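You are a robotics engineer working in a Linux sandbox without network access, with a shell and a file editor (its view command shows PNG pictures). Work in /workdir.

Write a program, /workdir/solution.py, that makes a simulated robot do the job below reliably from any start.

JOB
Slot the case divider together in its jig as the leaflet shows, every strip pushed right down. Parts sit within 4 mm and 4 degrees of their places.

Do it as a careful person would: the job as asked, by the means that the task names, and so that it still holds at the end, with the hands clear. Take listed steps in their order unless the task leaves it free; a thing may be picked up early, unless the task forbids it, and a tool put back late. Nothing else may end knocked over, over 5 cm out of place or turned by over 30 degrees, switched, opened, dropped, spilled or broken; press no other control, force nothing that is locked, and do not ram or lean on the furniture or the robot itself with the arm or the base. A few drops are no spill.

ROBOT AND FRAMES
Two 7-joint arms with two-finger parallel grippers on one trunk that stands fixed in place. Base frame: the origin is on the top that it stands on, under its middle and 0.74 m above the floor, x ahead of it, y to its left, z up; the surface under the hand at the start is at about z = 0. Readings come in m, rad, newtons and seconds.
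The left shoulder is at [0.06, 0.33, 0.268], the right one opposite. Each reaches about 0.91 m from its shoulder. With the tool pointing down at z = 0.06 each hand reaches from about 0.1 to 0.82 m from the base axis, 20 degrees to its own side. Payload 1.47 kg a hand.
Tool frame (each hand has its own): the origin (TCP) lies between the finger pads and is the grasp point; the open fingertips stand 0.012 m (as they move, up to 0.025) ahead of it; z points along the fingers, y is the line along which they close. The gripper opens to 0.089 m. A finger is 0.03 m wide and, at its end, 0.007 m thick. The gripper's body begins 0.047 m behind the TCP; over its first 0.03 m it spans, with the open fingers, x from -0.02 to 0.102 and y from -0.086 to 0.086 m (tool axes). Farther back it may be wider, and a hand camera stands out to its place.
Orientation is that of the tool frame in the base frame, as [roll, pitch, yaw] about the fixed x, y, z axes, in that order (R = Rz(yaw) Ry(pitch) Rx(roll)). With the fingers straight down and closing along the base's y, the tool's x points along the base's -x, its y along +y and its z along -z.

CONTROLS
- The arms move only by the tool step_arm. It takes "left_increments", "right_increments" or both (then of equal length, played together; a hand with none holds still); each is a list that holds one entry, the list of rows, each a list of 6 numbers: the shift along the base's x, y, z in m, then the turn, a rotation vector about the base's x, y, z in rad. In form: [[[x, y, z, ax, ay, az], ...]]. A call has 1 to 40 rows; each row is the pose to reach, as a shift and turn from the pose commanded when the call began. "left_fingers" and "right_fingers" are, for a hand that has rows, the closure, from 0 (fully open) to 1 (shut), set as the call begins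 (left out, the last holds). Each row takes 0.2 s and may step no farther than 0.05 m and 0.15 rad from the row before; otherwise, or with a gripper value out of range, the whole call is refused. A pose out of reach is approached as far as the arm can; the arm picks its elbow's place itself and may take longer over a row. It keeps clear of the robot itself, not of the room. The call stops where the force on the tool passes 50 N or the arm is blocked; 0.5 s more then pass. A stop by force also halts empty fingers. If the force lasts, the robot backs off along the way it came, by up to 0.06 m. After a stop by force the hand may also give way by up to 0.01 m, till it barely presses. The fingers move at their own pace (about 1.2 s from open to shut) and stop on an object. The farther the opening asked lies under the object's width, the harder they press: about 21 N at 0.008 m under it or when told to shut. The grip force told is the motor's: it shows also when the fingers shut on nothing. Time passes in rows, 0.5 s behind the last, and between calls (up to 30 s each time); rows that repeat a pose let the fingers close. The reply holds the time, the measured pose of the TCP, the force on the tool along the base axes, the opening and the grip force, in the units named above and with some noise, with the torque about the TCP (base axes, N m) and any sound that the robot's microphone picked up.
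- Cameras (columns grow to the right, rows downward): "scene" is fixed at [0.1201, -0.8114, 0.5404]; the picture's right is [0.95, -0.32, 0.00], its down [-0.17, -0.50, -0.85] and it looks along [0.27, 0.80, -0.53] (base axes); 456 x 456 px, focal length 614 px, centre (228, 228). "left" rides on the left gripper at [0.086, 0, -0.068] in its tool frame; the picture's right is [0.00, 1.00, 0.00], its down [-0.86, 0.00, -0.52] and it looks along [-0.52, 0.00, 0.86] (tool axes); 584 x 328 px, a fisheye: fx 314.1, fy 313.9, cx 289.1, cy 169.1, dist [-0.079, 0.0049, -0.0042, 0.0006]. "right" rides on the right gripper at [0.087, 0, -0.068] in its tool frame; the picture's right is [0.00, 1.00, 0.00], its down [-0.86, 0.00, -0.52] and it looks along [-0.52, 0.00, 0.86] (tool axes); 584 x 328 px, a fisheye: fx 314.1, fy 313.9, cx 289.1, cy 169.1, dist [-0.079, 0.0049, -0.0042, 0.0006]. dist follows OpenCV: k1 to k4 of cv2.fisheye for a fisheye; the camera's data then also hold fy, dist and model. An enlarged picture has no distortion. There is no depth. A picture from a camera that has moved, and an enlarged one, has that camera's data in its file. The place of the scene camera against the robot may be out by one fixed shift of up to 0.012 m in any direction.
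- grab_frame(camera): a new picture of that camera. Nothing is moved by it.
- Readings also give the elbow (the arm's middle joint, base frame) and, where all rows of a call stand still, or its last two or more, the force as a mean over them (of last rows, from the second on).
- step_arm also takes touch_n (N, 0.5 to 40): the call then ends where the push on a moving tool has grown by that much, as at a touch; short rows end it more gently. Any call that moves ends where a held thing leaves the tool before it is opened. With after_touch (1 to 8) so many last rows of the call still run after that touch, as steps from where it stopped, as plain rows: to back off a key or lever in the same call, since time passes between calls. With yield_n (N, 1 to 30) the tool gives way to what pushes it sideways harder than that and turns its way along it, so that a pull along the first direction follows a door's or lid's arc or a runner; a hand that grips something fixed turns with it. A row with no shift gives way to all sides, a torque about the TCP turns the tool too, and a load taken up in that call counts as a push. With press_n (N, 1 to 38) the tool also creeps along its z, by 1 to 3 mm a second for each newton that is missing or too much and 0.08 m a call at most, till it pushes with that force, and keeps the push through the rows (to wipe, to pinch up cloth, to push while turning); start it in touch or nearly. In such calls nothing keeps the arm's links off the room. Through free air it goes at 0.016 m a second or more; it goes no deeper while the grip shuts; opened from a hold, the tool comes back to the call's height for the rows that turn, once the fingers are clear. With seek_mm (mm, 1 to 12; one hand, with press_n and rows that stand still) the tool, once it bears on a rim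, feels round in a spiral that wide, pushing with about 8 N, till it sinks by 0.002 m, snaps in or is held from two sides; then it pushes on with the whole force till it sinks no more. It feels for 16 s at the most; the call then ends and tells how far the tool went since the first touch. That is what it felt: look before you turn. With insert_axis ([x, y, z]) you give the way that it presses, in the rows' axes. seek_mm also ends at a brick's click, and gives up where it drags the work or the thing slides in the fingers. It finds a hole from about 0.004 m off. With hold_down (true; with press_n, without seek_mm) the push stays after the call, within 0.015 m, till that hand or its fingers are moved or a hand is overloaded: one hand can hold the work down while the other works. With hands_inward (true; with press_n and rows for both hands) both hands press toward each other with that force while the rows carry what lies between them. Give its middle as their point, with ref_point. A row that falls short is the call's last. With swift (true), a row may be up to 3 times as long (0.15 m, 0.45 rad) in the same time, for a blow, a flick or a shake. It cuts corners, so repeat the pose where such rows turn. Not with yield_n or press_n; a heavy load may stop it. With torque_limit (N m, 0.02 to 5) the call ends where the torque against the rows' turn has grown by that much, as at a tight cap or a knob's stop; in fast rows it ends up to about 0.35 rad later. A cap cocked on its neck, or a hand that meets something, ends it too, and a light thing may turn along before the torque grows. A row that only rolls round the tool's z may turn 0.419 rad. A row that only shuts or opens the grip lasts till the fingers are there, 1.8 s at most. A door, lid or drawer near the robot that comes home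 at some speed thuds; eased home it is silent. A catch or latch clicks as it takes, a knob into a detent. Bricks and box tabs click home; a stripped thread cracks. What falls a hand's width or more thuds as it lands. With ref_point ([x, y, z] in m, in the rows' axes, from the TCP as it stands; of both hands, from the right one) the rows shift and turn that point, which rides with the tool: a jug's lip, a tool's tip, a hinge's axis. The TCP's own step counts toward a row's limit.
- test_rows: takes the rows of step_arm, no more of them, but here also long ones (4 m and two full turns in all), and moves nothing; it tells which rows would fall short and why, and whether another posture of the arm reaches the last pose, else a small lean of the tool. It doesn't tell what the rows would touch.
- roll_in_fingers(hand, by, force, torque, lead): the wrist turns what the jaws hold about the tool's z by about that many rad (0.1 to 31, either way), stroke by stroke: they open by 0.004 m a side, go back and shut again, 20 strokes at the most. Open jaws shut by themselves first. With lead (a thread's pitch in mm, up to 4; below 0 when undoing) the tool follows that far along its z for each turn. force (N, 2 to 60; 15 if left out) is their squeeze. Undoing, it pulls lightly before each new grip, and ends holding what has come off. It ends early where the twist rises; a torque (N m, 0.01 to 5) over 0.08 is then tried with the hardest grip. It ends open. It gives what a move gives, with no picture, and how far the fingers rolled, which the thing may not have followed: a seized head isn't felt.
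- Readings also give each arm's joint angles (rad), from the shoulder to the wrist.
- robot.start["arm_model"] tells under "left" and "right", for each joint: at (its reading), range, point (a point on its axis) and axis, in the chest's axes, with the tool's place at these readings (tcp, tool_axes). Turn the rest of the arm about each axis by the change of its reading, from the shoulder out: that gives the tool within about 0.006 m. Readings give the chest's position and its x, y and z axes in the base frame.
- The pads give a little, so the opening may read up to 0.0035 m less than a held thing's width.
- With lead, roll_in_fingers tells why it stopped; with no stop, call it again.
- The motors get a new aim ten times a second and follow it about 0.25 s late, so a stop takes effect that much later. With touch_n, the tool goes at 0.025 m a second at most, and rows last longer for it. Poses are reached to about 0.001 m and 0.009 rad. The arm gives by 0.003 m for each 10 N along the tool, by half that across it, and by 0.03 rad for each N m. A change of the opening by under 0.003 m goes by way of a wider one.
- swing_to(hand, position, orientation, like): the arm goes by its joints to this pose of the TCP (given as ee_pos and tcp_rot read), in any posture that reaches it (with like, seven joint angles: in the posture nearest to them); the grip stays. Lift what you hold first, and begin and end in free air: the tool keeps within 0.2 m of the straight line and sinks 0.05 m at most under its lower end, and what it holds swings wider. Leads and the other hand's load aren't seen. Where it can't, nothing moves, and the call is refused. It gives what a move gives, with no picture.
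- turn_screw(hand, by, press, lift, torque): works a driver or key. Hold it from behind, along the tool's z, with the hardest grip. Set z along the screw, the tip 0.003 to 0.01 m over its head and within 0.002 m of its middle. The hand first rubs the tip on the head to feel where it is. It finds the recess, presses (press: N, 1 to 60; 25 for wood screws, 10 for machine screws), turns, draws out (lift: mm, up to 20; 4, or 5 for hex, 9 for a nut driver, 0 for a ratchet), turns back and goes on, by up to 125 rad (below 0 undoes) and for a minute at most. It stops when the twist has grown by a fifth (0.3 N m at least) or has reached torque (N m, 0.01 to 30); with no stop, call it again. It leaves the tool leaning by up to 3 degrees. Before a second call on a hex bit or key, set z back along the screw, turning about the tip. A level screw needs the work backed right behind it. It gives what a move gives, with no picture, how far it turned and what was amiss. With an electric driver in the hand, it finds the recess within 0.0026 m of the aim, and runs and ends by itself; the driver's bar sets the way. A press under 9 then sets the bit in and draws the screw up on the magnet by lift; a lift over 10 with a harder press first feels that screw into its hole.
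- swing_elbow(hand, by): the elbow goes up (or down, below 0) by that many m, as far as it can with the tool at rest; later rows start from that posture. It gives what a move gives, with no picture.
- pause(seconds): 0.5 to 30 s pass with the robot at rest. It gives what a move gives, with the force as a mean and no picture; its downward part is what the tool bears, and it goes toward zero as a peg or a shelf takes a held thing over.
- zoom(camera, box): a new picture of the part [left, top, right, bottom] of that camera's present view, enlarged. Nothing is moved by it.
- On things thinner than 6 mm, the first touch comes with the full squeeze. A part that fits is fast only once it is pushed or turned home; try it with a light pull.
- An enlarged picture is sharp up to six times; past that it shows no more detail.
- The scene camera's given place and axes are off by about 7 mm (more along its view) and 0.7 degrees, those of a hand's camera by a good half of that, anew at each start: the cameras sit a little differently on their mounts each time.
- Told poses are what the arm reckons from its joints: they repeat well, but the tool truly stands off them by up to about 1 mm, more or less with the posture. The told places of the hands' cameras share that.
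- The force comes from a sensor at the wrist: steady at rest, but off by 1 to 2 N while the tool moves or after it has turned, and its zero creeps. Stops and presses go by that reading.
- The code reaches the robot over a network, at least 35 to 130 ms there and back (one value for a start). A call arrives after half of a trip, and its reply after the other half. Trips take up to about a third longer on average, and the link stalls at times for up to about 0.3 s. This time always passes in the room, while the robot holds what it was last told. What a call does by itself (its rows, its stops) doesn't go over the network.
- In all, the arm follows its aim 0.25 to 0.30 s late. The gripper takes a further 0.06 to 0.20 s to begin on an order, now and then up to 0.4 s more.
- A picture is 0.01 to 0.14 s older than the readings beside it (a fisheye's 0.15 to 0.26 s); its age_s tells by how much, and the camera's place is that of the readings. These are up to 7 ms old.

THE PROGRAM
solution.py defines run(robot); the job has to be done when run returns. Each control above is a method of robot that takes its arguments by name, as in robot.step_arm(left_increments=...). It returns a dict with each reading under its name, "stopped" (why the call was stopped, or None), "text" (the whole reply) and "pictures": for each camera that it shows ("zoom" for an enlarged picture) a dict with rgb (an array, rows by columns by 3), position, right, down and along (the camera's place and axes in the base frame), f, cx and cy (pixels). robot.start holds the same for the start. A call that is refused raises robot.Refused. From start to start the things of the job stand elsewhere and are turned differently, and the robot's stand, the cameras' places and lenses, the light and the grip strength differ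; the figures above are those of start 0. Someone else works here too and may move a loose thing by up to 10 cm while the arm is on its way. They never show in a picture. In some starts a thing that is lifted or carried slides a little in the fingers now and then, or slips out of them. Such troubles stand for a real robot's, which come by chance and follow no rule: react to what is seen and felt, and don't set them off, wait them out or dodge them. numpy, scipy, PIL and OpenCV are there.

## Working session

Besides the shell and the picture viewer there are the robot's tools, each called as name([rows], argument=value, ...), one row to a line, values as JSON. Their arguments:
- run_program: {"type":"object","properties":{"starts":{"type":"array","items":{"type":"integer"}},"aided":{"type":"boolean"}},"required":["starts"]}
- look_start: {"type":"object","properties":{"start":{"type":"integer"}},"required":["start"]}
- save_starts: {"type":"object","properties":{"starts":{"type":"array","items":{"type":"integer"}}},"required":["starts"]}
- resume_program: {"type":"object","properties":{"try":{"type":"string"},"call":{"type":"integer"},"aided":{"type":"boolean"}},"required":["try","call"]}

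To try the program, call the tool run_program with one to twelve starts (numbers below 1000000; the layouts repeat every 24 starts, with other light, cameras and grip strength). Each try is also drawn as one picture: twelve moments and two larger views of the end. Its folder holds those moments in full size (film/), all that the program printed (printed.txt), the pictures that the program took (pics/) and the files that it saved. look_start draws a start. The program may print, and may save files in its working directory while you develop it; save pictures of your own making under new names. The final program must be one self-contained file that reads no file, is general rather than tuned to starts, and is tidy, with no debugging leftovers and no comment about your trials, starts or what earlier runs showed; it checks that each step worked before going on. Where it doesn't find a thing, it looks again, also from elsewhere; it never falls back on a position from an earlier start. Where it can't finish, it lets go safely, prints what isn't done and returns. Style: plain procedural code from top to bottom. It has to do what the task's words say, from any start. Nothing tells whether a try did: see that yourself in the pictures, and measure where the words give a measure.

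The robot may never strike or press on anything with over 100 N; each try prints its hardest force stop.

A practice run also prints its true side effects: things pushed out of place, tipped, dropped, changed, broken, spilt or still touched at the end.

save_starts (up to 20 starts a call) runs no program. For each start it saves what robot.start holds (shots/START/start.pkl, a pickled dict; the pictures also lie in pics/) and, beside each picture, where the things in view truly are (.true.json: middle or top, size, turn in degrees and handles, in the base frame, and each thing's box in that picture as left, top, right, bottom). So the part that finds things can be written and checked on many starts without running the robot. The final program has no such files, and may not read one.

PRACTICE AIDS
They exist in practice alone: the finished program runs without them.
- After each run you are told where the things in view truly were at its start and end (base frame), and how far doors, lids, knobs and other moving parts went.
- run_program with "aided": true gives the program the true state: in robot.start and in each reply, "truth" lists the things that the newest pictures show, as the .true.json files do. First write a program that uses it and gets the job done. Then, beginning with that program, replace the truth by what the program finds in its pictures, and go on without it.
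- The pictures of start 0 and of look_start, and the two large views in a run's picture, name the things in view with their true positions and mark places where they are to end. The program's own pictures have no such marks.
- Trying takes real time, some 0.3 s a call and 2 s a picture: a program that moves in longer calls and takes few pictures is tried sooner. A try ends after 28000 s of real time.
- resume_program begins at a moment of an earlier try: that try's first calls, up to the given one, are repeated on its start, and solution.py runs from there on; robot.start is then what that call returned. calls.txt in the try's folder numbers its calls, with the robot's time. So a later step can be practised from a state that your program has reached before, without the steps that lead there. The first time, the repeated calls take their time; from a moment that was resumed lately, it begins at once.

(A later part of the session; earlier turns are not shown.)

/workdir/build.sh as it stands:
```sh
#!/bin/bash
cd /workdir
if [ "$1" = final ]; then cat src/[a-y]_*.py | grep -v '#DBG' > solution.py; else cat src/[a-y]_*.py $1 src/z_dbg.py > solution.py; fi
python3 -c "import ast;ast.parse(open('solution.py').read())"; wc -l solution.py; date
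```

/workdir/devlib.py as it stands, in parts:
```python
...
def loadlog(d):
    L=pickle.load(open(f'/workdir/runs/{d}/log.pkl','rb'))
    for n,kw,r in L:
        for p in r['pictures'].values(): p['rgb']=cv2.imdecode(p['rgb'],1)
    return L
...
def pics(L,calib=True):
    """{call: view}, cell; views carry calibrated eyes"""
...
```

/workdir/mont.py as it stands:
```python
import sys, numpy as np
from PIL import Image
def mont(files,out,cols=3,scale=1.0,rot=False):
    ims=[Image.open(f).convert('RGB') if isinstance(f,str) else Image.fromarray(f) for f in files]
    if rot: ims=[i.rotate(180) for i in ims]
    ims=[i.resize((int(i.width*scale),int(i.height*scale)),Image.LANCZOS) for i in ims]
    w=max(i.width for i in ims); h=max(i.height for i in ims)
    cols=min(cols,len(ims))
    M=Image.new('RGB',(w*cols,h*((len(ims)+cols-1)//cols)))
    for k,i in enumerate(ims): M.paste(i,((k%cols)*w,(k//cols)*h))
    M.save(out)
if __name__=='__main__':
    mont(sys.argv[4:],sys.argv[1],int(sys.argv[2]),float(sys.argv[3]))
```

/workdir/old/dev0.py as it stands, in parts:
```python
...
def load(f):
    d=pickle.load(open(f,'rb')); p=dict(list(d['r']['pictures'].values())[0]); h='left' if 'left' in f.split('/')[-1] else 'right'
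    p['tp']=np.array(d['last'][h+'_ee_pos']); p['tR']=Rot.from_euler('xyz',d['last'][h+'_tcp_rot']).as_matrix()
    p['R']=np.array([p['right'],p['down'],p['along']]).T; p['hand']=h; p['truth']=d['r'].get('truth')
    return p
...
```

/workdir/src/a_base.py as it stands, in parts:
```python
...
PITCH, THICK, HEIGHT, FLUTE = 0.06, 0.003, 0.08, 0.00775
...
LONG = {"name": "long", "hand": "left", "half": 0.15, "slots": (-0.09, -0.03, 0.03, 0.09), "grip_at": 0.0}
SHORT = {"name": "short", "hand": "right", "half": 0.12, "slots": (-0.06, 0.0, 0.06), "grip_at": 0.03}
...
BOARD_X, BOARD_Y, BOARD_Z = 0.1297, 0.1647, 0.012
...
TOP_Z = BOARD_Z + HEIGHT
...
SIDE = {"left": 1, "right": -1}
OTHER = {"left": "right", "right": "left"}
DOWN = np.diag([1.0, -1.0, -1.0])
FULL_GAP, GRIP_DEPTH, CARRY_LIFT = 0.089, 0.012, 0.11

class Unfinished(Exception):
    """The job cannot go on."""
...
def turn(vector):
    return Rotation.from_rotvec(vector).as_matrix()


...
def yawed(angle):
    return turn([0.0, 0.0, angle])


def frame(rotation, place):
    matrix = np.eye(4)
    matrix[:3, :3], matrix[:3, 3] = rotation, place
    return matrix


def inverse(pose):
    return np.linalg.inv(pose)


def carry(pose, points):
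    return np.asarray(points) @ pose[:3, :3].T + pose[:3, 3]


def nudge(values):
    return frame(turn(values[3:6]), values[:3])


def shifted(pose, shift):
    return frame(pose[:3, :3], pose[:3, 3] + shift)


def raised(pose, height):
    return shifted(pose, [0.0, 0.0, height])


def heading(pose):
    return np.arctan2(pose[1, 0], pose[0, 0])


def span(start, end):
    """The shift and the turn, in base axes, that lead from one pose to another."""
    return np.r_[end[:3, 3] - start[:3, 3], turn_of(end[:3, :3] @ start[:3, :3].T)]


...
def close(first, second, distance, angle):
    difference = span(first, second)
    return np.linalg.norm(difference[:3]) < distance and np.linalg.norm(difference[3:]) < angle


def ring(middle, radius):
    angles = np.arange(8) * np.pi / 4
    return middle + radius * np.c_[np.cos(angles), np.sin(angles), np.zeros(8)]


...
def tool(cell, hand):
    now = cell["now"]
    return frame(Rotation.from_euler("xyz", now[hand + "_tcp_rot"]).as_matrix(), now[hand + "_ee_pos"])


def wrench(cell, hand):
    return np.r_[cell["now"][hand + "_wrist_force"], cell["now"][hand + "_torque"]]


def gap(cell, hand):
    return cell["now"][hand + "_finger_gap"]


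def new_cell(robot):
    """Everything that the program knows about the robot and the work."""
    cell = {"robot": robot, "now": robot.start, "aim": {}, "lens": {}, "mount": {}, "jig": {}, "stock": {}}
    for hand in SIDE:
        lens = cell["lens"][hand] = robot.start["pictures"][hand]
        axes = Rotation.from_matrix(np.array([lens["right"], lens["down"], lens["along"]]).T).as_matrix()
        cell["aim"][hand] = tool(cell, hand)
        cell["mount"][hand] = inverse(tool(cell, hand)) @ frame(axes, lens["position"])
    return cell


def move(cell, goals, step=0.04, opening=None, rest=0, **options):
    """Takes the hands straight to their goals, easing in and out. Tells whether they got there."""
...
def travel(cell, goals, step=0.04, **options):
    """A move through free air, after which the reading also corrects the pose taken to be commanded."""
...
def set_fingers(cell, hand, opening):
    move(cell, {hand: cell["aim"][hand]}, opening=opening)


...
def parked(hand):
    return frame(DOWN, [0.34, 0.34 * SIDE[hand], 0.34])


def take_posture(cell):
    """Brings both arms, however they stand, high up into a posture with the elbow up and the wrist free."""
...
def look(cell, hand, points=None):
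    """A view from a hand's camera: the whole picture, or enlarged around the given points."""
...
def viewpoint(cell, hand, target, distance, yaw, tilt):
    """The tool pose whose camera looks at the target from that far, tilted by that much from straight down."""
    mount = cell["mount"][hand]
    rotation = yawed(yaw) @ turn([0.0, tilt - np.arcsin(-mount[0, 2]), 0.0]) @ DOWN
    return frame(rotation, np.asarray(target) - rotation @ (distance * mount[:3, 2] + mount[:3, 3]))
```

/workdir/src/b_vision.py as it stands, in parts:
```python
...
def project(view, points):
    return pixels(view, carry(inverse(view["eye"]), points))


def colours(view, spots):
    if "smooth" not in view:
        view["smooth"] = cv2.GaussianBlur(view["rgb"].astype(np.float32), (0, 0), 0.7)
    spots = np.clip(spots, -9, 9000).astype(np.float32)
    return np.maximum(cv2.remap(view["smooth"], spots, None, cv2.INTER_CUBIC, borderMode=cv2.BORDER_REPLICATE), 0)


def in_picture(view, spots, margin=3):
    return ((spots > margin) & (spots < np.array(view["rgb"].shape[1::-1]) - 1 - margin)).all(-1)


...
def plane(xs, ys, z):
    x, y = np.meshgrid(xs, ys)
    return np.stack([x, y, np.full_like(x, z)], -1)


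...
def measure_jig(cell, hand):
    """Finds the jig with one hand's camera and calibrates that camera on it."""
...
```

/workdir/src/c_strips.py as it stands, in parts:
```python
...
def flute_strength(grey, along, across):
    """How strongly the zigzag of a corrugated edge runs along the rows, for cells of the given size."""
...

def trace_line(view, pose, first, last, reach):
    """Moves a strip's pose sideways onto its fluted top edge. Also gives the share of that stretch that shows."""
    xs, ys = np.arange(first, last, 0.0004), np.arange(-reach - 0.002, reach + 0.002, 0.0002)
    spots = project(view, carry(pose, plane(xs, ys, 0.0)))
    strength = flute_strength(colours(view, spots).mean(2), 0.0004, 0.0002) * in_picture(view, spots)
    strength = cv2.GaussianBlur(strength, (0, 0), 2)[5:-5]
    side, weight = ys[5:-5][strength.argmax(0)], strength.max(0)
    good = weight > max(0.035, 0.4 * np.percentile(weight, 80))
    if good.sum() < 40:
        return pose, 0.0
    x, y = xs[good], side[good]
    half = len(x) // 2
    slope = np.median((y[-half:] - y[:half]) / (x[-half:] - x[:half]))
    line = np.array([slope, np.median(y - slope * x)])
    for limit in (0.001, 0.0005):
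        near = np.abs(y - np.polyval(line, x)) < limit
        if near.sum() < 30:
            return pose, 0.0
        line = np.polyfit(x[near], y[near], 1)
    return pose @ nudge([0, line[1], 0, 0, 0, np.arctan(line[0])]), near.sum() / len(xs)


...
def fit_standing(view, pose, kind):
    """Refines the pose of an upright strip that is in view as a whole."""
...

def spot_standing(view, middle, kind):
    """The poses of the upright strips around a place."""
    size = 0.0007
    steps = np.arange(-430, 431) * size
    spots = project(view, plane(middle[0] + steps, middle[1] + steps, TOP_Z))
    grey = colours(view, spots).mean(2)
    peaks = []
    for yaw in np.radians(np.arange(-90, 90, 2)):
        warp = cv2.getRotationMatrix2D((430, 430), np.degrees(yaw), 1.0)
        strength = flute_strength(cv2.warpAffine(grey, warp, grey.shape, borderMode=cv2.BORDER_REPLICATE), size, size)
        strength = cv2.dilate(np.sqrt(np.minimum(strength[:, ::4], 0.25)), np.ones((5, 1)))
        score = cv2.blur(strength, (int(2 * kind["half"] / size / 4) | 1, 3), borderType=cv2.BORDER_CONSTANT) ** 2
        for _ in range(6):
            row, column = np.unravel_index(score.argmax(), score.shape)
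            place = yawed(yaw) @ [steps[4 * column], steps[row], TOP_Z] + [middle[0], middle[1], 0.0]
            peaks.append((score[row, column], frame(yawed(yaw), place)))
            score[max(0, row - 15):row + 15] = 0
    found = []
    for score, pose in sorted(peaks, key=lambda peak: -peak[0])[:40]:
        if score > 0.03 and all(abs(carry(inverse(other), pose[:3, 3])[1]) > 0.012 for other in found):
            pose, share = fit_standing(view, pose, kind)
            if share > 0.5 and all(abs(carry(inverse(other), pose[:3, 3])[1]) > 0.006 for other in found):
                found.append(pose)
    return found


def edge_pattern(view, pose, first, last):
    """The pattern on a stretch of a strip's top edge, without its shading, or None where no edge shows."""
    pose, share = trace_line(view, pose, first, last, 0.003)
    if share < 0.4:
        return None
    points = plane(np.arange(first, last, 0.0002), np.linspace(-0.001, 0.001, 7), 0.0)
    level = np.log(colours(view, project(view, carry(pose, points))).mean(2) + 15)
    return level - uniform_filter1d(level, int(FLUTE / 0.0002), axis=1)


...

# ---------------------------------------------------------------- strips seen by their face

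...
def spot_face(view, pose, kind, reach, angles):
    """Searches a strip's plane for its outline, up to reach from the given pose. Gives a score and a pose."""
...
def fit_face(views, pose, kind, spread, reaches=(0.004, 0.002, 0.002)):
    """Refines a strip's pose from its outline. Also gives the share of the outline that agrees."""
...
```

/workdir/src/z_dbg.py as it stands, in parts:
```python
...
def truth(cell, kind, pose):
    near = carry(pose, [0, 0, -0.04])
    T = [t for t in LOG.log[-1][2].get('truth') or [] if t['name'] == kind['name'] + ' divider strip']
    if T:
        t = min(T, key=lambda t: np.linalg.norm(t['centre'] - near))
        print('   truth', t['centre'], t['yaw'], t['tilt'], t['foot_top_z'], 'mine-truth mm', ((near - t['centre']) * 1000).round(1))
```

View /workdir/t1.png

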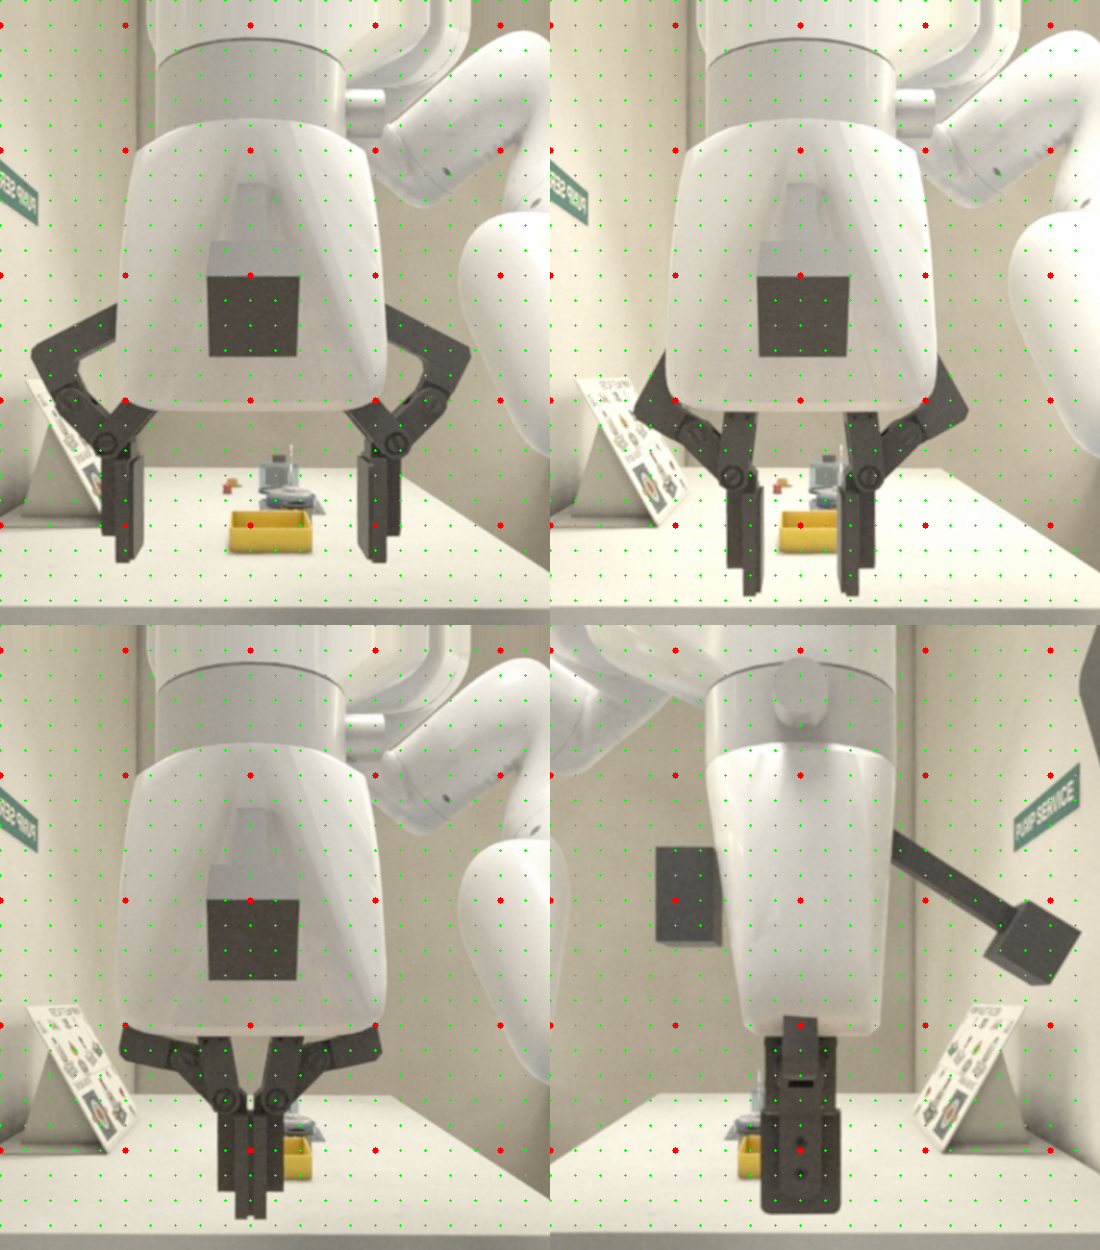

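```bash
cd /workdir && cat > t1.py <<'E'
from devlib import *
import json
L=loadlog('008_start9'); P,cell=pics(L)
v=P[22]
out=[]
for t in v['truth'][:3]:
    pose=frame(yawed(np.radians(t['yaw'])),np.array(t['centre'])+[0,0,0.04])
    xs,ys=np.arange(-0.2,0.2,0.0004),np.arange(-0.01,0.01,0.0002)
    im=colours(v,project(v,carry(pose,plane(xs,ys,0.))))
    s=flute_strength(im.mean(2),0.0004,0.0002)
    out+= [np.clip(im,0,255).astype(np.uint8), np.repeat(np.clip(s*800,0,255).astype(np.uint8)[...,None],3,2)]
    p,sh=fit_standing(v,pose,LONG); print(span(pose,p),sh)
t0=time.time(); f=spot_standing(v,np.array([0.36,0.26,TOP_Z]),LONG); print(time.time()-t0,[p[:3,3] for p in f])
mont(out,'t1.png',1,1.0)
for s in range(24):
    T={}
    for f in glob.glob(f'shots/{s}/pics/*.true.json'):
        d=json.load(open(f)); d=d if isinstance(d,list) else d.get('things',d)
        for t in d:
            if t['name']=='leaflet': T=t
    print(s,T.get('centre'),T.get('size'),T.get('yaw'))
print(cv2.__version__, hasattr(cv2,'createLineSegmentDetector'))
E
python3 t1.py
```

```text
[ 0.0007 -0.0003  0.      0.      0.      0.003 ] 0.6906666666666667
[ 0.0011 -0.0002  0.      0.      0.      0.0026] 0.49466666666666664
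[ 0.0235 -0.0088  0.      0.      0.     -0.0115] 0.352
1.3936569690704346 [array([0.3281, 0.2438, 0.092 ]), array([0.3467, 0.2847, 0.092 ])]
0 [0.66, -0.066, 0.133] [0.42, 0.193, 0.265] -93.0
1 [0.701, -0.03, 0.133] [0.42, 0.193, 0.265] -86.0
2 [0.636, 0.003, 0.133] [0.42, 0.193, 0.265] -86.0
3 [0.671, -0.141, 0.133] [0.42, 0.193, 0.265] -94.0
4 [0.679, -0.04, 0.133] [0.42, 0.193, 0.265] -88.0
5 [0.67, -0.055, 0.133] [0.42, 0.193, 0.265] -98.0
6 [0.646, -0.14, 0.133] [0.42, 0.193, 0.265] -98.0
7 [0.584, -0.105, 0.133] [0.42, 0.193, 0.265] -95.0
8 [0.634, -0.078, 0.133] [0.42, 0.193, 0.265] -84.0
9 [0.634, -0.048, 0.133] [0.42, 0.193, 0.265] -92.0
10 [0.621, -0.168, 0.133] [0.42, 0.193, 0.265] -85.0
11 [0.657, -0.179, 0.133] [0.42, 0.193, 0.265] -81.0
12 [0.707, -0.036, 0.133] [0.42, 0.193, 0.265] -92.0
13 [0.701, -0.06, 0.133] [0.42, 0.193, 0.265] -89.0
14 [0.63, -0.154, 0.133] [0.42, 0.193, 0.265] -88.0
15 [0.686, -0.035, 0.133] [0.42, 0.193, 0.265] -82.0
16 [0.607, -0.063, 0.133] [0.42, 0.193, 0.265] -87.0
17 [0.698, -0.068, 0.133] [0.42, 0.193, 0.265] -90.0
18 [0.569, -0.064, 0.133] [0.42, 0.193, 0.265] -91.0
19 [0.678, -0.171, 0.133] [0.42, 0.193, 0.265] -94.0
20 [0.648, -0.167, 0.133] [0.42, 0.193, 0.265] -80.0
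21 [0.701, -0.039, 0.133] [0.42, 0.193, 0.265] -87.0
22 [0.681, -0.035, 0.133] [0.42, 0.193, 0.265] -88.0
23 [0.694, 0.016, 0.133] [0.42, 0.193, 0.265] -95.0
4.12.0 True
```

View /workdir/t1.png

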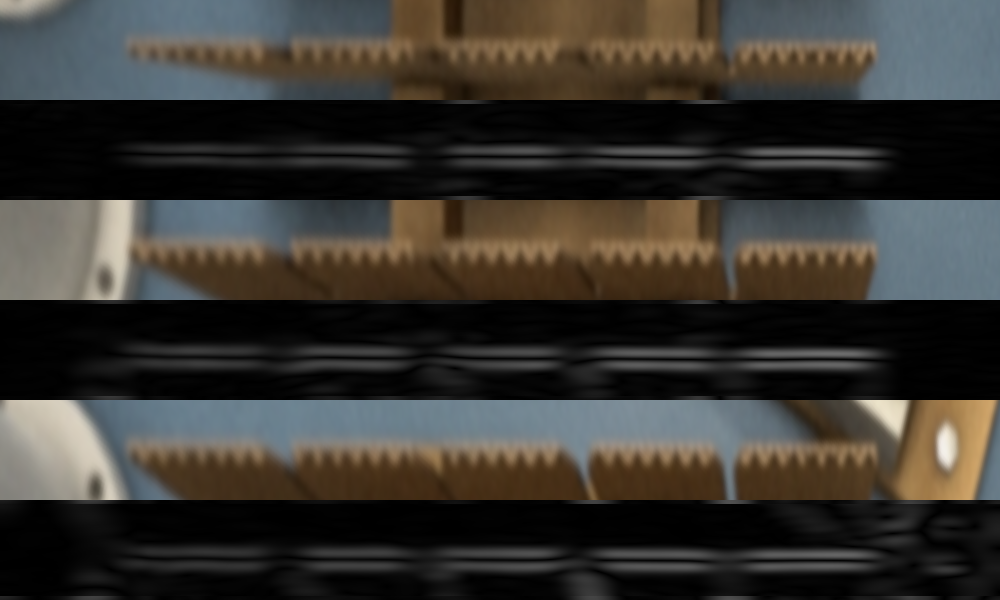

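```bash
cd /workdir && python3 - <<'E'
import re
s=open('src/c_strips.py').read()
a=s.index('def trace_line'); b=s.index('def spot_standing')
new='''def flute_band(view, pose, xs, reach):
    """Offsets to the sides of a strip's top edge, and how strongly a fluted edge shows there."""
    ys = np.arange(-reach - 0.004, reach + 0.0041, 0.0002)
    spots = project(view, carry(pose, plane(xs, ys, 0.0)))
    strength = flute_strength(colours(view, spots).mean(2), xs[1] - xs[0], 0.0002) * in_picture(view, spots)
    return ys[20:-20], cv2.GaussianBlur(cv2.blur(strength, (1, 19)), (0, 0), 3)[20:-20]


def trace_line(view, pose, first, last, reach):
    """Moves a strip's pose sideways onto its fluted top edge. Also gives the share of that stretch that shows."""
    xs = np.arange(first, last, 0.0004)
    ys, strength = flute_band(view, pose, xs, reach)
    side, weight = ys[strength.argmax(0)], strength.max(0)
    good = weight > max(0.025, 0.4 * np.percentile(weight, 80))
    if good.sum() < 40:
        return pose, 0.0
    x, y = xs[good], side[good]
    half = len(x) // 2
    slope = np.median((y[-half:] - y[:half]) / (x[-half:] - x[:half]))
    line = np.array([slope, np.median(y - slope * x)])
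    for limit in (0.0015, 0.0008):
        near = np.abs(y - np.polyval(line, x)) < limit
        if near.sum() < 30:
            return pose, 0.0
        line = np.polyfit(x[near], y[near], 1)
    return pose @ nudge([0, line[1], 0, 0, 0, np.arctan(line[0])]), near.sum() / len(xs)


def fit_standing(view, pose, kind):
    """Refines the pose of an upright strip that is in view as a whole."""
    half = kind["half"]
    pose, _ = trace_line(view, pose, -half, half, 0.008)
    xs = np.arange(-half - 0.13, half + 0.13, 0.0004)
    strength = flute_band(view, pose, xs, 0.0006)[1].max(0)
    shown = np.minimum(strength, 0.7 * np.median(strength[np.abs(xs) < half]))
    score = uniform_filter1d(shown, int(2 * half / 0.0004) | 1, mode="constant")
    return trace_line(view, pose @ nudge([xs[score.argmax()], 0, 0, 0, 0, 0]), -half, half, 0.003)


'''
s=s[:a]+new+s[b:]
a=s.index('def edge_pattern'); b=s.index('# ---------------------------------------------------------------- strips seen by their face')
s=s[:a]+s[b:]
open('src/c_strips.py','w').write(s)
E
cat > t2.py <<'E'
from devlib import *
import re
for d in sys.argv[1:]:
    L=loadlog(d); P,cell=pics(L)
    for line in open(f'runs/{d}/log.txt'):
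        m=re.match(r'\[(\d+)\] (SURVEY|PROUD|TAKE)',line)
        if not m: continue
        v=P[int(m[1])]; kind=LONG if v['hand']=='left' else SHORT
        T=[frame(yawed(np.radians(t['yaw'])),np.array(t['centre'])+[0,0,0.04]) for t in v['truth'] if t['name']==kind['name']+' divider strip' and t['tilt']==0]
        if m[2]=='SURVEY':
            e=v['eye']; mid=e[:3,3]+e[:3,2]*(TOP_Z-e[2,3])/e[2,2]
            f=spot_standing(v,mid,kind)
            r=[]
            for p in f:
                t=min(T,key=lambda t:np.linalg.norm(t[:3,3]-p[:3,3]))
                r.append(((carry(inverse(t),p[:3,3])[:2]*1000).round(1).tolist(),round(fit_standing(v,p,kind)[1],2)))
            print(d,m[1],len([t for t in T if abs(t[1,3]+0.05)>0.17]),r)
E
python3 t2.py 008_start9 008_start11 008_start12 008_start13
```

```text
008_start9 22 3 [([2.1, 1.6], np.float64(0.87)), ([4.0, 1.9], np.float64(0.89)), ([4.7, 1.2], np.float64(0.93))]
008_start9 65 1 [([3.2, 0.9], np.float64(0.86))]
008_start9 70 1 [([3.8, 1.2], np.float64(0.86))]
008_start9 75 1 [([2.6, 1.1], np.float64(0.87))]
008_start9 77 1 [([7.0, 2.1], np.float64(0.71))]
008_start9 79 1 [([5.7, 0.9], np.float64(0.86))]
008_start9 121 4 [([2.6, 1.2], np.float64(1.0)), ([2.9, 1.2], np.float64(1.0)), ([2.7, 1.0], np.float64(1.0)), ([2.5, 1.3], np.float64(1.0))]
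008_start11 22 3 [([1.5, 1.0], np.float64(0.94)), ([0.4, 0.9], np.float64(0.9)), ([0.9, 0.8], np.float64(0.96))]
008_start11 84 4 [([5.5, 0.4], np.float64(0.98)), ([4.3, 0.4], np.float64(1.0)), ([4.0, 0.6], np.float64(1.0)), ([5.5, 1.1], np.float64(0.99))]
008_start11 119 3 [([3.0, 0.6], np.float64(1.0)), ([2.7, 0.7], np.float64(1.0)), ([4.3, 0.6], np.float64(0.98))]
008_start11 124 3 [([4.0, 0.4], np.float64(1.0)), ([3.0, 0.5], np.float64(1.0)), ([4.9, 0.5], np.float64(0.97))]
008_start12 22 3 [([-33.3, 0.2], np.float64(0.82)), ([-32.9, 0.4], np.float64(0.81)), ([-32.9, 0.3], np.float64(0.79))]
008_start12 36 2 [([-32.9, 0.2], np.float64(0.83)), ([-33.5, 0.2], np.float64(0.79))]
008_start12 93 1 [([-33.9, 0.3], np.float64(0.8))]
008_start13 22 3 [([2.6, 1.6], np.float64(0.92)), ([1.4, 1.7], np.float64(0.91)), ([2.7, 1.4], np.float64(0.93))]
```

```bash
cd /workdir && cat > src/m_main.py <<'E'


# ---------------------------------------------------------------- taking a strip from its stand

def over_jig(cell, hand, pose):
    x, y, _ = carry(inverse(cell["jig"][hand]), pose[:3, 3])
    return abs(x) < BOARD_X and abs(y) < BOARD_Y


def look_down(cell, hand, middle, radius):
    rise(cell, hand, 0.2)
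    travel(cell, {hand: viewpoint(cell, hand, middle, 0.33, 0.0, 0.25)}, opening=FULL_GAP, rest=1)
    return look(cell, hand, ring(middle, radius))


def survey(cell, kind):
    """Looks for upright strips on the hand's side of the jig, from several places. The nearest comes first."""
    hand = kind["hand"]
    spots = ((0.02, 0.31), (0.12, 0.29), (-0.08, 0.29), (0.08, 0.45), (-0.06, 0.45))
    middles = [pose[:3, 3] for pose in cell["stock"][kind["name"]][:1]]
    middles += [carry(cell["jig"][hand], [x, SIDE[hand] * y, TOP_Z]) for x, y in spots]
    for _ in range(9):
        middle = middles.pop(0)
        found = spot_standing(look_down(cell, hand, middle, 0.2), middle, kind)
        found = sorted([pose for pose in found if not over_jig(cell, hand, pose)], key=lambda p: SIDE[hand] * p[1, 3])
        print('SURVEY', [(p[:2, 3], round(float(np.degrees(heading(p))), 1)) for p in found])  #DBG
        if found and np.linalg.norm(found[0][:3, 3] - middle) > 0.03:
            middles.insert(0, found[0][:3, 3])
        elif found or not middles:
            break
    cell["stock"][kind["name"]] = found
    return found


def holding(cell, hold):
    return abs(gap(cell, hold["hand"]) - THICK) < 0.0018


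def between_pads(pose):
    """A strip's pose in the tool's frame once the pads have squared it."""
    pitch = np.arctan2(-pose[2, 0], pose[0, 0])
    return frame(turn([0.0, pitch, 0.0]) @ DOWN, pose[:3, 3] * [1, 0, 1])


def take(cell, kind, strip):
    """Grips an upright strip by its top edge, if it is still there. Gives how it is held, or None."""
    hand, at = kind["hand"], kind["grip_at"]
    grip = strip @ frame(DOWN, [at, 0.0, -GRIP_DEPTH])
    travel(cell, {hand: raised(grip, 0.05)}, 0.03, opening=0.03, rest=1)
    view = look(cell, hand, carry(strip, [[at - 0.02, 0, 0], [at + 0.085, 0, 0]]))
    seen, share = trace_line(view, strip, at - 0.01, at + 0.076, 0.006)
    print('TAKE', share, span(strip, seen)); truth(cell, kind, strip)  #DBG
    if share > 0.5 and close(seen, strip, 0.005, 0.05) and move(cell, {hand: grip}, 0.01, rest=1, touch_n=6):
        hold = {"hand": hand, "kind": kind, "pose": between_pads(inverse(tool(cell, hand)) @ strip)}
        set_fingers(cell, hand, 0.0)
        if holding(cell, hold):
            return hold
        set_fingers(cell, hand, 0.03)
    return None


def fetch(cell, kind):
    """Finds the next strip of a kind in its stand and grips it."""
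    for _ in range(5):
        stock = survey(cell, kind)
        if not stock:
            return None
        hold = take(cell, kind, stock[0])
        if hold:
            stock.pop(0)
            return hold
    return None


def rise(cell, hand, height):
    aim = cell["aim"][hand]
    return aim[2, 3] > height - 0.005 or travel(cell, {hand: raised(aim, height - aim[2, 3])}, 0.025)


# ---------------------------------------------------------------- carrying a strip

def held(cell, hold):
    return tool(cell, hold["hand"]) @ hold["pose"]


def steer(cell, hold, strip, other=None, step=0.03, **options):
    """Takes the held strip through free air to a pose, and the other hand to its own."""
    goals = {hold["hand"]: strip @ inverse(hold["pose"])}
    if other is not None:
        goals[OTHER[hold["hand"]]] = other
    return travel(cell, goals, step, **options) and holding(cell, hold)


def measure_hold(cell, hold):
    """Learns from the other hand's camera how the strip sits between the pads."""
    kind, hand = hold["kind"], hold["hand"]
    strip = held(cell, hold)
    view = look(cell, OTHER[hand], ring(carry(strip, [0.0, 0.0, -HEIGHT / 2]), kind["half"] + 0.03))
    score, strip = spot_face(view, strip, kind, 0.04, np.arange(-0.6, 0.6, 0.015))
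    strip, share = fit_face([view], strip, kind, [0.01, 1e-5, 0.01, 1e-4, 0.1, 1e-4])
    print('MEASURE', score, share, span(hold["pose"], inverse(tool(cell, hand)) @ strip)); truth(cell, kind, strip)  #DBG
    if share > 0.45:
        hold["pose"] = between_pads(inverse(tool(cell, hand)) @ strip)
    return share > 0.45


def bring(cell, hold, place):
    """Carries the held strip over its place, measuring it on the way and turning it well short of the leaflet."""
    hand, other = hold["hand"], OTHER[hold["hand"]]
    jig, over = cell["jig"][hand], raised(place, CARRY_LIFT)
    back = min(over[0, 3], jig[0, 3] + 0.12 - hold["kind"]["half"])
    shown = frame(jig[:3, :3], [back, over[1, 3], over[2, 3]])
    here = held(cell, hold)
    lifted = raised(here, max(0.0, over[2, 3] - here[2, 3]))
    if not steer(cell, hold, lifted, step=0.025):
        return False
    if here[0, 3] > back + 0.02 and not steer(cell, hold, shifted(lifted, [back - here[0, 3], 0.0, 0.0])):
        return False
    for tilt in (1.0, 0.8, 1.15):
        watch = viewpoint(cell, other, carry(shown, [0.0, 0.0, -HEIGHT / 2]), 0.35,
                          heading(jig) + SIDE[other] * np.pi / 2, tilt)
        if not steer(cell, hold, shown, watch, rest=1):
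            return False
        if measure_hold(cell, hold):
            turned = shifted(over, [back - over[0, 3], 0.0, 0.0])
            return steer(cell, hold, turned, waiting(other)) and (back == over[0, 3] or steer(cell, hold, over))
    return False


def waiting(hand):
    return frame(yawed(SIDE[hand] * np.pi / 2) @ DOWN, [0.34, 0.3 * SIDE[hand], 0.34])


# ---------------------------------------------------------------- slotting a strip in

def push_home(cell, hold, place):
    """Lowers the strip by stages, giving way to what it feels. Tells whether it came down to the board."""
    kind, hand = hold["kind"], hold["hand"]
    home = place @ inverse(hold["pose"])
    first, *stages = (0.045, 0.0235, 0.018, 0.004) if kind is LONG else (0.09, 0.068, 0.036, 0.004)
    if not (move(cell, {hand: raised(home, first)}, 0.01, rest=3, touch_n=6) and holding(cell, hold)):
        return False
    free, corrections = wrench(cell, hand), 0
    while stages:
        if not (move(cell, {hand: raised(home, stages[0])}, 0.005, rest=2, touch_n=8) and holding(cell, hold)):
            return False
        load = wrench(cell, hand) - free
        tipping = load[3:] @ place[:3, 1]
        if load[2] > 4 or corrections > 4:
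            return False
        if kind is LONG and abs(tipping) > 0.17:
            home, corrections = shifted(home, 0.0009 * np.sign(tipping) * place[:3, 0]), corrections + 1
        elif np.hypot(load[0], load[1]) > 2.5:
            home, corrections = shifted(home, np.r_[load[:2], 0.0] * 0.00015), corrections + 1
        else:
            stages.pop(0)
    move(cell, {hand: raised(home, -0.003)}, 0.002, touch_n=4)
    print('HOME', corrections, tool(cell, hand)[2, 3] - home[2, 3], (home - place @ inverse(hold["pose"]))[:2, 3])  #DBG
    return True


def press_down(cell, hand, kind, place):
    """Presses the strip down near both ends with shut fingers. Tells whether it is felt at its proper height."""
    heights = []
    rise(cell, hand, TOP_Z + TIP + 0.03)
    for side in (1, -1):
        spot = place @ frame(DOWN, [side * (kind["half"] - 0.03), 0.0, TIP])
        travel(cell, {hand: raised(spot, 0.03)}, opening=0.0, rest=1)
        move(cell, {hand: raised(spot, 0.004)}, 0.01, touch_n=8) and move(cell, {hand: raised(spot, -0.006)}, 0.002, touch_n=8)
        heights.append(tool(cell, hand)[2, 3] - spot[2, 3])
        travel(cell, {hand: raised(spot, 0.03)}, 0.02)
    print('PRESS', np.array(heights))  #DBG
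    return np.abs(heights).max() < 0.002


def install(cell, kind, spot):
    hold = fetch(cell, kind)
    if hold is None:
        raise Unfinished(f"no {kind['name']} strip could be taken")
    hand = hold["hand"]
    place = cell["jig"][hand] @ spot
    for _ in range(5):
        if bring(cell, hold, place) and push_home(cell, hold, place):
            set_fingers(cell, hand, 0.02)
            if press_down(cell, hand, kind, place):
                return
            raise Unfinished("not seated")
        if not holding(cell, hold):
            lost(cell, hold)
    raise Unfinished(f"a {kind['name']} strip does not go into its place")


def lost(cell, hold):
    middle = carry(held(cell, hold), [0, 0, -0.04]) * [1, 1, 0] + [0, 0, 0.04]
    print('LOST', hold["kind"]["name"], middle, held(cell, hold)[2, 3])
    for hand in (hold["hand"], OTHER[hold["hand"]]):
        rise(cell, hand, 0.25)
        travel(cell, {OTHER[hand]: parked(OTHER[hand])})
        for yaw, tilt in ((-1.2, 0.6), (-0.5, 0.5), (0.0, 0.0), (0.5, 0.5), (1.2, 0.6)):
            travel(cell, {hand: viewpoint(cell, hand, middle, 0.4, yaw, tilt)}, opening=FULL_GAP, rest=1)
            look(cell, hand, ring(middle, 0.24)); truth(cell, hold["kind"], frame(np.eye(3), middle))
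    raise Unfinished("dropped")


STEPS = ([(LONG, frame(yawed(-np.pi / 2), [x, 0.0, TOP_Z])) for x in reversed(SHORT["slots"])]
         + [(SHORT, frame(np.eye(3), [0.0, y, TOP_Z])) for y in reversed(LONG["slots"])])


def run(robot):
    cell = new_cell(robot)
    try:
        take_posture(cell)
        measure_jig(cell, "right")
        travel(cell, {"right": waiting("right")})
        measure_jig(cell, "left")
        for kind, spot in STEPS:
            other = OTHER[kind["hand"]]
            if not close(tool(cell, other), waiting(other), 0.06, 0.1):
                rise(cell, other, 0.2)
                travel(cell, {other: waiting(other)}, opening=FULL_GAP)
            install(cell, kind, spot)
        print("DONE")
    except (Unfinished, robot.Refused) as trouble:
        print("Not done:", trouble)
    for hand in SIDE:
        rise(cell, hand, 0.25)
    travel(cell, {hand: parked(hand) for hand in SIDE})
E
sed -i 's/FULL_GAP, GRIP_DEPTH, CARRY_LIFT = 0.089, 0.012, 0.11/FULL_GAP, TIP, GRIP_DEPTH, CARRY_LIFT = 0.089, 0.0246, 0.012, 0.11/; s/"jig": {}, "stock": {}}/"jig": {},\n            "stock": {"long": [], "short": []}}/' src/a_base.py && ./build.sh
```

```text
825 solution.py
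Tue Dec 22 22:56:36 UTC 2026
```

run_program(starts=[2,3,6,7,8,9,10,12], aided=true)

```text
start 2: the program ran to its end; ended at 419 s after 221 calls; force stops 0; side effects: none; picture: runs/010_start2/film.png
truly, at the start (base frame, m): long divider strip middle [0.331, 0.294, 0.052], turned 0.0 degrees; long divider strip middle [0.33, 0.249, 0.052], turned 0.0 degrees; long divider strip middle [0.33, 0.204, 0.052], turned 0.0 degrees; short divider strip middle [0.422, -0.31, 0.052], turned -4.0 degrees; short divider strip middle [0.419, -0.355, 0.052], turned -4.0 degrees; short divider strip middle [0.417, -0.4, 0.052], turned -4.0 degrees; short divider strip middle [0.414, -0.445, 0.052], turned -4.0 degrees; leaflet middle [0.636, 0.003, 0.133], turned -86.0 degrees; long strip stand middle [0.33, 0.249, 0.018], turned -90.0 degrees; short strip stand middle [0.418, -0.377, 0.018], turned -94.0 degrees
truly, at the end (base frame, m): long divider strip middle [0.25, -0.049, 0.052], turned -90.0 degrees; long divider strip middle [0.31, -0.049, 0.052], turned -90.0 degrees; long divider strip middle [0.37, -0.049, 0.052], turned -90.0 degrees; short divider strip middle [0.31, 0.041, 0.052], turned 0.0 degrees; short divider strip middle [0.31, -0.019, 0.052], turned 0.0 degrees; short divider strip middle [0.309, -0.079, 0.052], turned 0.0 degrees; short divider strip middle [0.31, -0.14, 0.052], turned 0.0 degrees; long strip stand middle [0.331, 0.252, 0.018], turned -90.0 degrees; short strip stand middle [0.418, -0.377, 0.018], turned -94.0 degrees
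DONE

start 3: the program ran to its end; ended at 240 s after 123 calls; force stops 0; side effects: div short0 is still touched; picture: runs/010_start3/film.png
truly, at the start (base frame, m): long divider strip middle [0.293, 0.304, 0.052], turned 9.0 degrees; long divider strip middle [0.3, 0.259, 0.052], turned 9.0 degrees; long divider strip middle [0.307, 0.215, 0.052], turned 9.0 degrees; short divider strip middle [0.367, -0.318, 0.052], turned -2.0 degrees; short divider strip middle [0.365, -0.363, 0.052], turned -2.0 degrees; short divider strip middle [0.364, -0.408, 0.052], turned -2.0 degrees; short divider strip middle [0.362, -0.453, 0.052], turned -2.0 degrees; leaflet middle [0.671, -0.141, 0.133], turned -94.0 degrees; short strip stand middle [0.364, -0.385, 0.018], turned -92.0 degrees; long strip stand middle [0.3, 0.259, 0.018], turned -81.0 degrees
truly, at the end (base frame, m): long divider strip middle [0.3, -0.05, 0.052], turned -90.0 degrees; long divider strip middle [0.36, -0.049, 0.052], turned -90.0 degrees; long divider strip middle [0.42, -0.05, 0.052], turned -90.0 degrees; short divider strip middle [0.347, -0.042, 0.242], turned 0.0 degrees; short divider strip middle [0.365, -0.363, 0.052], turned -2.0 degrees; short divider strip middle [0.364, -0.408, 0.052], turned -2.0 degrees; short divider strip middle [0.362, -0.453, 0.052], turned -2.0 degrees; long strip stand middle [0.299, 0.263, 0.018], turned -81.0 degrees; leaflet middle [0.671, -0.141, 0.133], turned -94.0 degrees; short strip stand middle [0.364, -0.385, 0.018], turned -92.0 degrees
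Not done: a short strip does not go into its place

start 6: the program ran to its end; ended at 427 s after 215 calls; force stops 0; side effects: none; picture: runs/010_start6/film.png
truly, at the start (base frame, m): long divider strip middle [0.422, 0.294, 0.052], turned -19.0 degrees; long divider strip middle [0.407, 0.252, 0.052], turned -19.0 degrees; long divider strip middle [0.392, 0.209, 0.052], turned -19.0 degrees; short divider strip middle [0.281, -0.321, 0.052], turned 11.0 degrees; short divider strip middle [0.29, -0.365, 0.052], turned 11.0 degrees; short divider strip middle [0.298, -0.41, 0.052], turned 11.0 degrees; short divider strip middle [0.307, -0.454, 0.052], turned 11.0 degrees; leaflet middle [0.646, -0.14, 0.133], turned -98.0 degrees; short strip stand middle [0.294, -0.387, 0.018], turned -79.0 degrees; long strip stand middle [0.407, 0.252, 0.018], turned -109.0 degrees
truly, at the end (base frame, m): long divider strip middle [0.3, -0.049, 0.052], turned -90.0 degrees; long divider strip middle [0.36, -0.049, 0.052], turned -90.0 degrees; long divider strip middle [0.42, -0.05, 0.052], turned -90.0 degrees; short divider strip middle [0.36, 0.04, 0.052], turned 0.0 degrees; short divider strip middle [0.36, -0.02, 0.052], turned 0.0 degrees; short divider strip middle [0.36, -0.08, 0.052], turned 0.0 degrees; short divider strip middle [0.36, -0.14, 0.052], turned 0.0 degrees; short strip stand middle [0.294, -0.387, 0.018], turned -79.0 degrees; long strip stand middle [0.408, 0.253, 0.018], turned -109.0 degrees; leaflet middle [0.646, -0.14, 0.133], turned -98.0 degrees
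DONE

start 7: the program ran to its end; ended at 156 s after 81 calls; force stops 0; side effects: none; picture: runs/010_start7/film.png
truly, at the start (base frame, m): long divider strip middle [0.334, 0.307, 0.052], turned 16.0 degrees; long divider strip middle [0.347, 0.264, 0.052], turned 16.0 degrees; long divider strip middle [0.359, 0.221, 0.052], turned 16.0 degrees; short divider strip middle [0.343, -0.324, 0.052], turned -27.0 degrees; short divider strip middle [0.322, -0.364, 0.052], turned -27.0 degrees; short divider strip middle [0.302, -0.404, 0.052], turned -27.0 degrees; short divider strip middle [0.281, -0.444, 0.052], turned -27.0 degrees; leaflet middle [0.584, -0.105, 0.133], turned -95.0 degrees; short strip stand middle [0.312, -0.384, 0.018], turned -117.0 degrees; long strip stand middle [0.347, 0.264, 0.018], turned -74.0 degrees
truly, at the end (base frame, m): long divider strip middle [0.334, 0.308, 0.052], turned 16.0 degrees; long divider strip middle [0.348, 0.265, 0.052], turned 16.0 degrees; long divider strip middle [0.32, -0.05, 0.052], turned -90.0 degrees; short divider strip middle [0.343, -0.324, 0.052], turned -27.0 degrees; short divider strip middle [0.322, -0.364, 0.052], turned -27.0 degrees; short divider strip middle [0.302, -0.404, 0.052], turned -27.0 degrees; short divider strip middle [0.281, -0.444, 0.052], turned -27.0 degrees; short strip stand middle [0.312, -0.384, 0.018], turned -117.0 degrees; long strip stand middle [0.346, 0.265, 0.018], turned -74.0 degrees; leaflet middle [0.584, -0.105, 0.133], turned -95.0 degrees
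Not done: dropped

start 8: the program ran to its end; ended at 425 s after 217 calls; force stops 0; side effects: none; picture: runs/010_start8/film.png
truly, at the start (base frame, m): long divider strip middle [0.485, 0.297, 0.052], turned -8.0 degrees; long divider strip middle [0.478, 0.253, 0.052], turned -8.0 degrees; long divider strip middle [0.472, 0.208, 0.052], turned -8.0 degrees; short divider strip middle [0.365, -0.303, 0.052], turned -18.0 degrees; short divider strip middle [0.351, -0.346, 0.052], turned -18.0 degrees; short divider strip middle [0.337, -0.388, 0.052], turned -18.0 degrees; short divider strip middle [0.322, -0.431, 0.052], turned -18.0 degrees; short strip stand middle [0.344, -0.367, 0.018], turned -108.0 degrees; long strip stand middle [0.478, 0.253, 0.018], turned -98.0 degrees; leaflet middle [0.634, -0.078, 0.133], turned -84.0 degrees
truly, at the end (base frame, m): long divider strip middle [0.301, -0.049, 0.052], turned -90.0 degrees; long divider strip middle [0.36, -0.049, 0.052], turned -90.0 degrees; long divider strip middle [0.42, -0.049, 0.052], turned -90.0 degrees; short divider strip middle [0.36, 0.04, 0.052], turned 0.0 degrees; short divider strip middle [0.36, -0.02, 0.052], turned 0.0 degrees; short divider strip middle [0.361, -0.079, 0.052], turned 0.0 degrees; short divider strip middle [0.361, -0.14, 0.052], turned 0.0 degrees; short strip stand middle [0.344, -0.367, 0.018], turned -108.0 degrees; long strip stand middle [0.479, 0.253, 0.018], turned -98.0 degrees
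DONE

start 9: the program ran to its end; ended at 246 s after 129 calls; force stops 0; side effects: div short0 is still touched; picture: runs/010_start9/film.png
truly, at the start (base frame, m): long divider strip middle [0.346, 0.285, 0.052], turned -25.0 degrees; long divider strip middle [0.327, 0.244, 0.052], turned -25.0 degrees; long divider strip middle [0.308, 0.203, 0.052], turned -25.0 degrees; short divider strip middle [0.384, -0.276, 0.052], turned -6.0 degrees; short divider strip middle [0.379, -0.321, 0.052], turned -6.0 degrees; short divider strip middle [0.375, -0.366, 0.052], turned -6.0 degrees; short divider strip middle [0.37, -0.411, 0.052], turned -6.0 degrees; short strip stand middle [0.377, -0.343, 0.018], turned -96.0 degrees; long strip stand middle [0.327, 0.244, 0.018], turned -115.0 degrees; leaflet middle [0.634, -0.048, 0.133], turned -92.0 degrees
truly, at the end (base frame, m): long divider strip middle [0.3, -0.05, 0.052], turned -90.0 degrees; long divider strip middle [0.36, -0.051, 0.052], turned -90.0 degrees; long divider strip middle [0.42, -0.051, 0.052], turned -90.0 degrees; short divider strip middle [0.348, -0.042, 0.242], turned 0.0 degrees; short divider strip middle [0.379, -0.321, 0.052], turned -6.0 degrees; short divider strip middle [0.375, -0.366, 0.052], turned -6.0 degrees; short divider strip middle [0.37, -0.41, 0.052], turned -6.0 degrees; leaflet middle [0.634, -0.048, 0.133], turned -92.0 degrees; long strip stand middle [0.328, 0.246, 0.018], turned -115.0 degrees; short strip stand middle [0.377, -0.343, 0.018], turned -96.0 degrees
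Not done: a short strip does not go into its place

start 10: the program ran to its end; ended at 242 s after 126 calls; force stops 0; side effects: div short0 is still touched; picture: runs/010_start10/film.png
truly, at the start (base frame, m): long divider strip middle [0.376, 0.314, 0.052], turned 18.0 degrees; long divider strip middle [0.39, 0.271, 0.052], turned 18.0 degrees; long divider strip middle [0.404, 0.228, 0.052], turned 18.0 degrees; short divider strip middle [0.355, -0.328, 0.052], turned 6.0 degrees; short divider strip middle [0.36, -0.373, 0.052], turned 6.0 degrees; short divider strip middle [0.364, -0.418, 0.052], turned 6.0 degrees; short divider strip middle [0.369, -0.462, 0.052], turned 6.0 degrees; long strip stand middle [0.39, 0.271, 0.018], turned -72.0 degrees; leaflet middle [0.621, -0.168, 0.133], turned -85.0 degrees; short strip stand middle [0.362, -0.395, 0.018], turned -84.0 degrees
truly, at the end (base frame, m): long divider strip middle [0.3, -0.05, 0.052], turned -90.0 degrees; long divider strip middle [0.36, -0.05, 0.052], turned -90.0 degrees; long divider strip middle [0.42, -0.049, 0.052], turned -90.0 degrees; short divider strip middle [0.347, -0.041, 0.241], turned 0.0 degrees; short divider strip middle [0.36, -0.372, 0.052], turned 6.0 degrees; short divider strip middle [0.364, -0.417, 0.052], turned 6.0 degrees; short divider strip middle [0.369, -0.461, 0.052], turned 6.0 degrees; leaflet middle [0.621, -0.168, 0.133], turned -85.0 degrees; long strip stand middle [0.389, 0.272, 0.018], turned -72.0 degrees; short strip stand middle [0.362, -0.394, 0.018], turned -84.0 degrees
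Not done: a short strip does not go into its place

start 12: the program ran to its end; ended at 450 s after 230 calls; force stops 0; side effects: none; picture: runs/010_start12/film.png
truly, at the start (base frame, m): long divider strip middle [0.47, 0.295, 0.052], turned -1.0 degrees; long divider strip middle [0.47, 0.25, 0.052], turned -1.0 degrees; long divider strip middle [0.47, 0.205, 0.052], turned -1.0 degrees; short divider strip middle [0.476, -0.319, 0.052], turned -21.0 degrees; short divider strip middle [0.46, -0.361, 0.052], turned -21.0 degrees; short divider strip middle [0.444, -0.403, 0.052], turned -21.0 degrees; short divider strip middle [0.427, -0.445, 0.052], turned -21.0 degrees; long strip stand middle [0.47, 0.25, 0.018], turned -91.0 degrees; short strip stand middle [0.452, -0.382, 0.018], turned -111.0 degrees; leaflet middle [0.707, -0.036, 0.133], turned -92.0 degrees
truly, at the end (base frame, m): long divider strip middle [0.3, -0.049, 0.052], turned -90.0 degrees; long divider strip middle [0.36, -0.049, 0.052], turned -90.0 degrees; long divider strip middle [0.42, -0.05, 0.052], turned -90.0 degrees; short divider strip middle [0.36, 0.04, 0.052], turned 0.0 degrees; short divider strip middle [0.36, -0.02, 0.052], turned 0.0 degrees; short divider strip middle [0.359, -0.08, 0.052], turned 0.0 degrees; short divider strip middle [0.36, -0.14, 0.052], turned 0.0 degrees; short strip stand middle [0.452, -0.382, 0.018], turned -111.0 degrees; long strip stand middle [0.47, 0.252, 0.018], turned -90.0 degrees
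DONE
```

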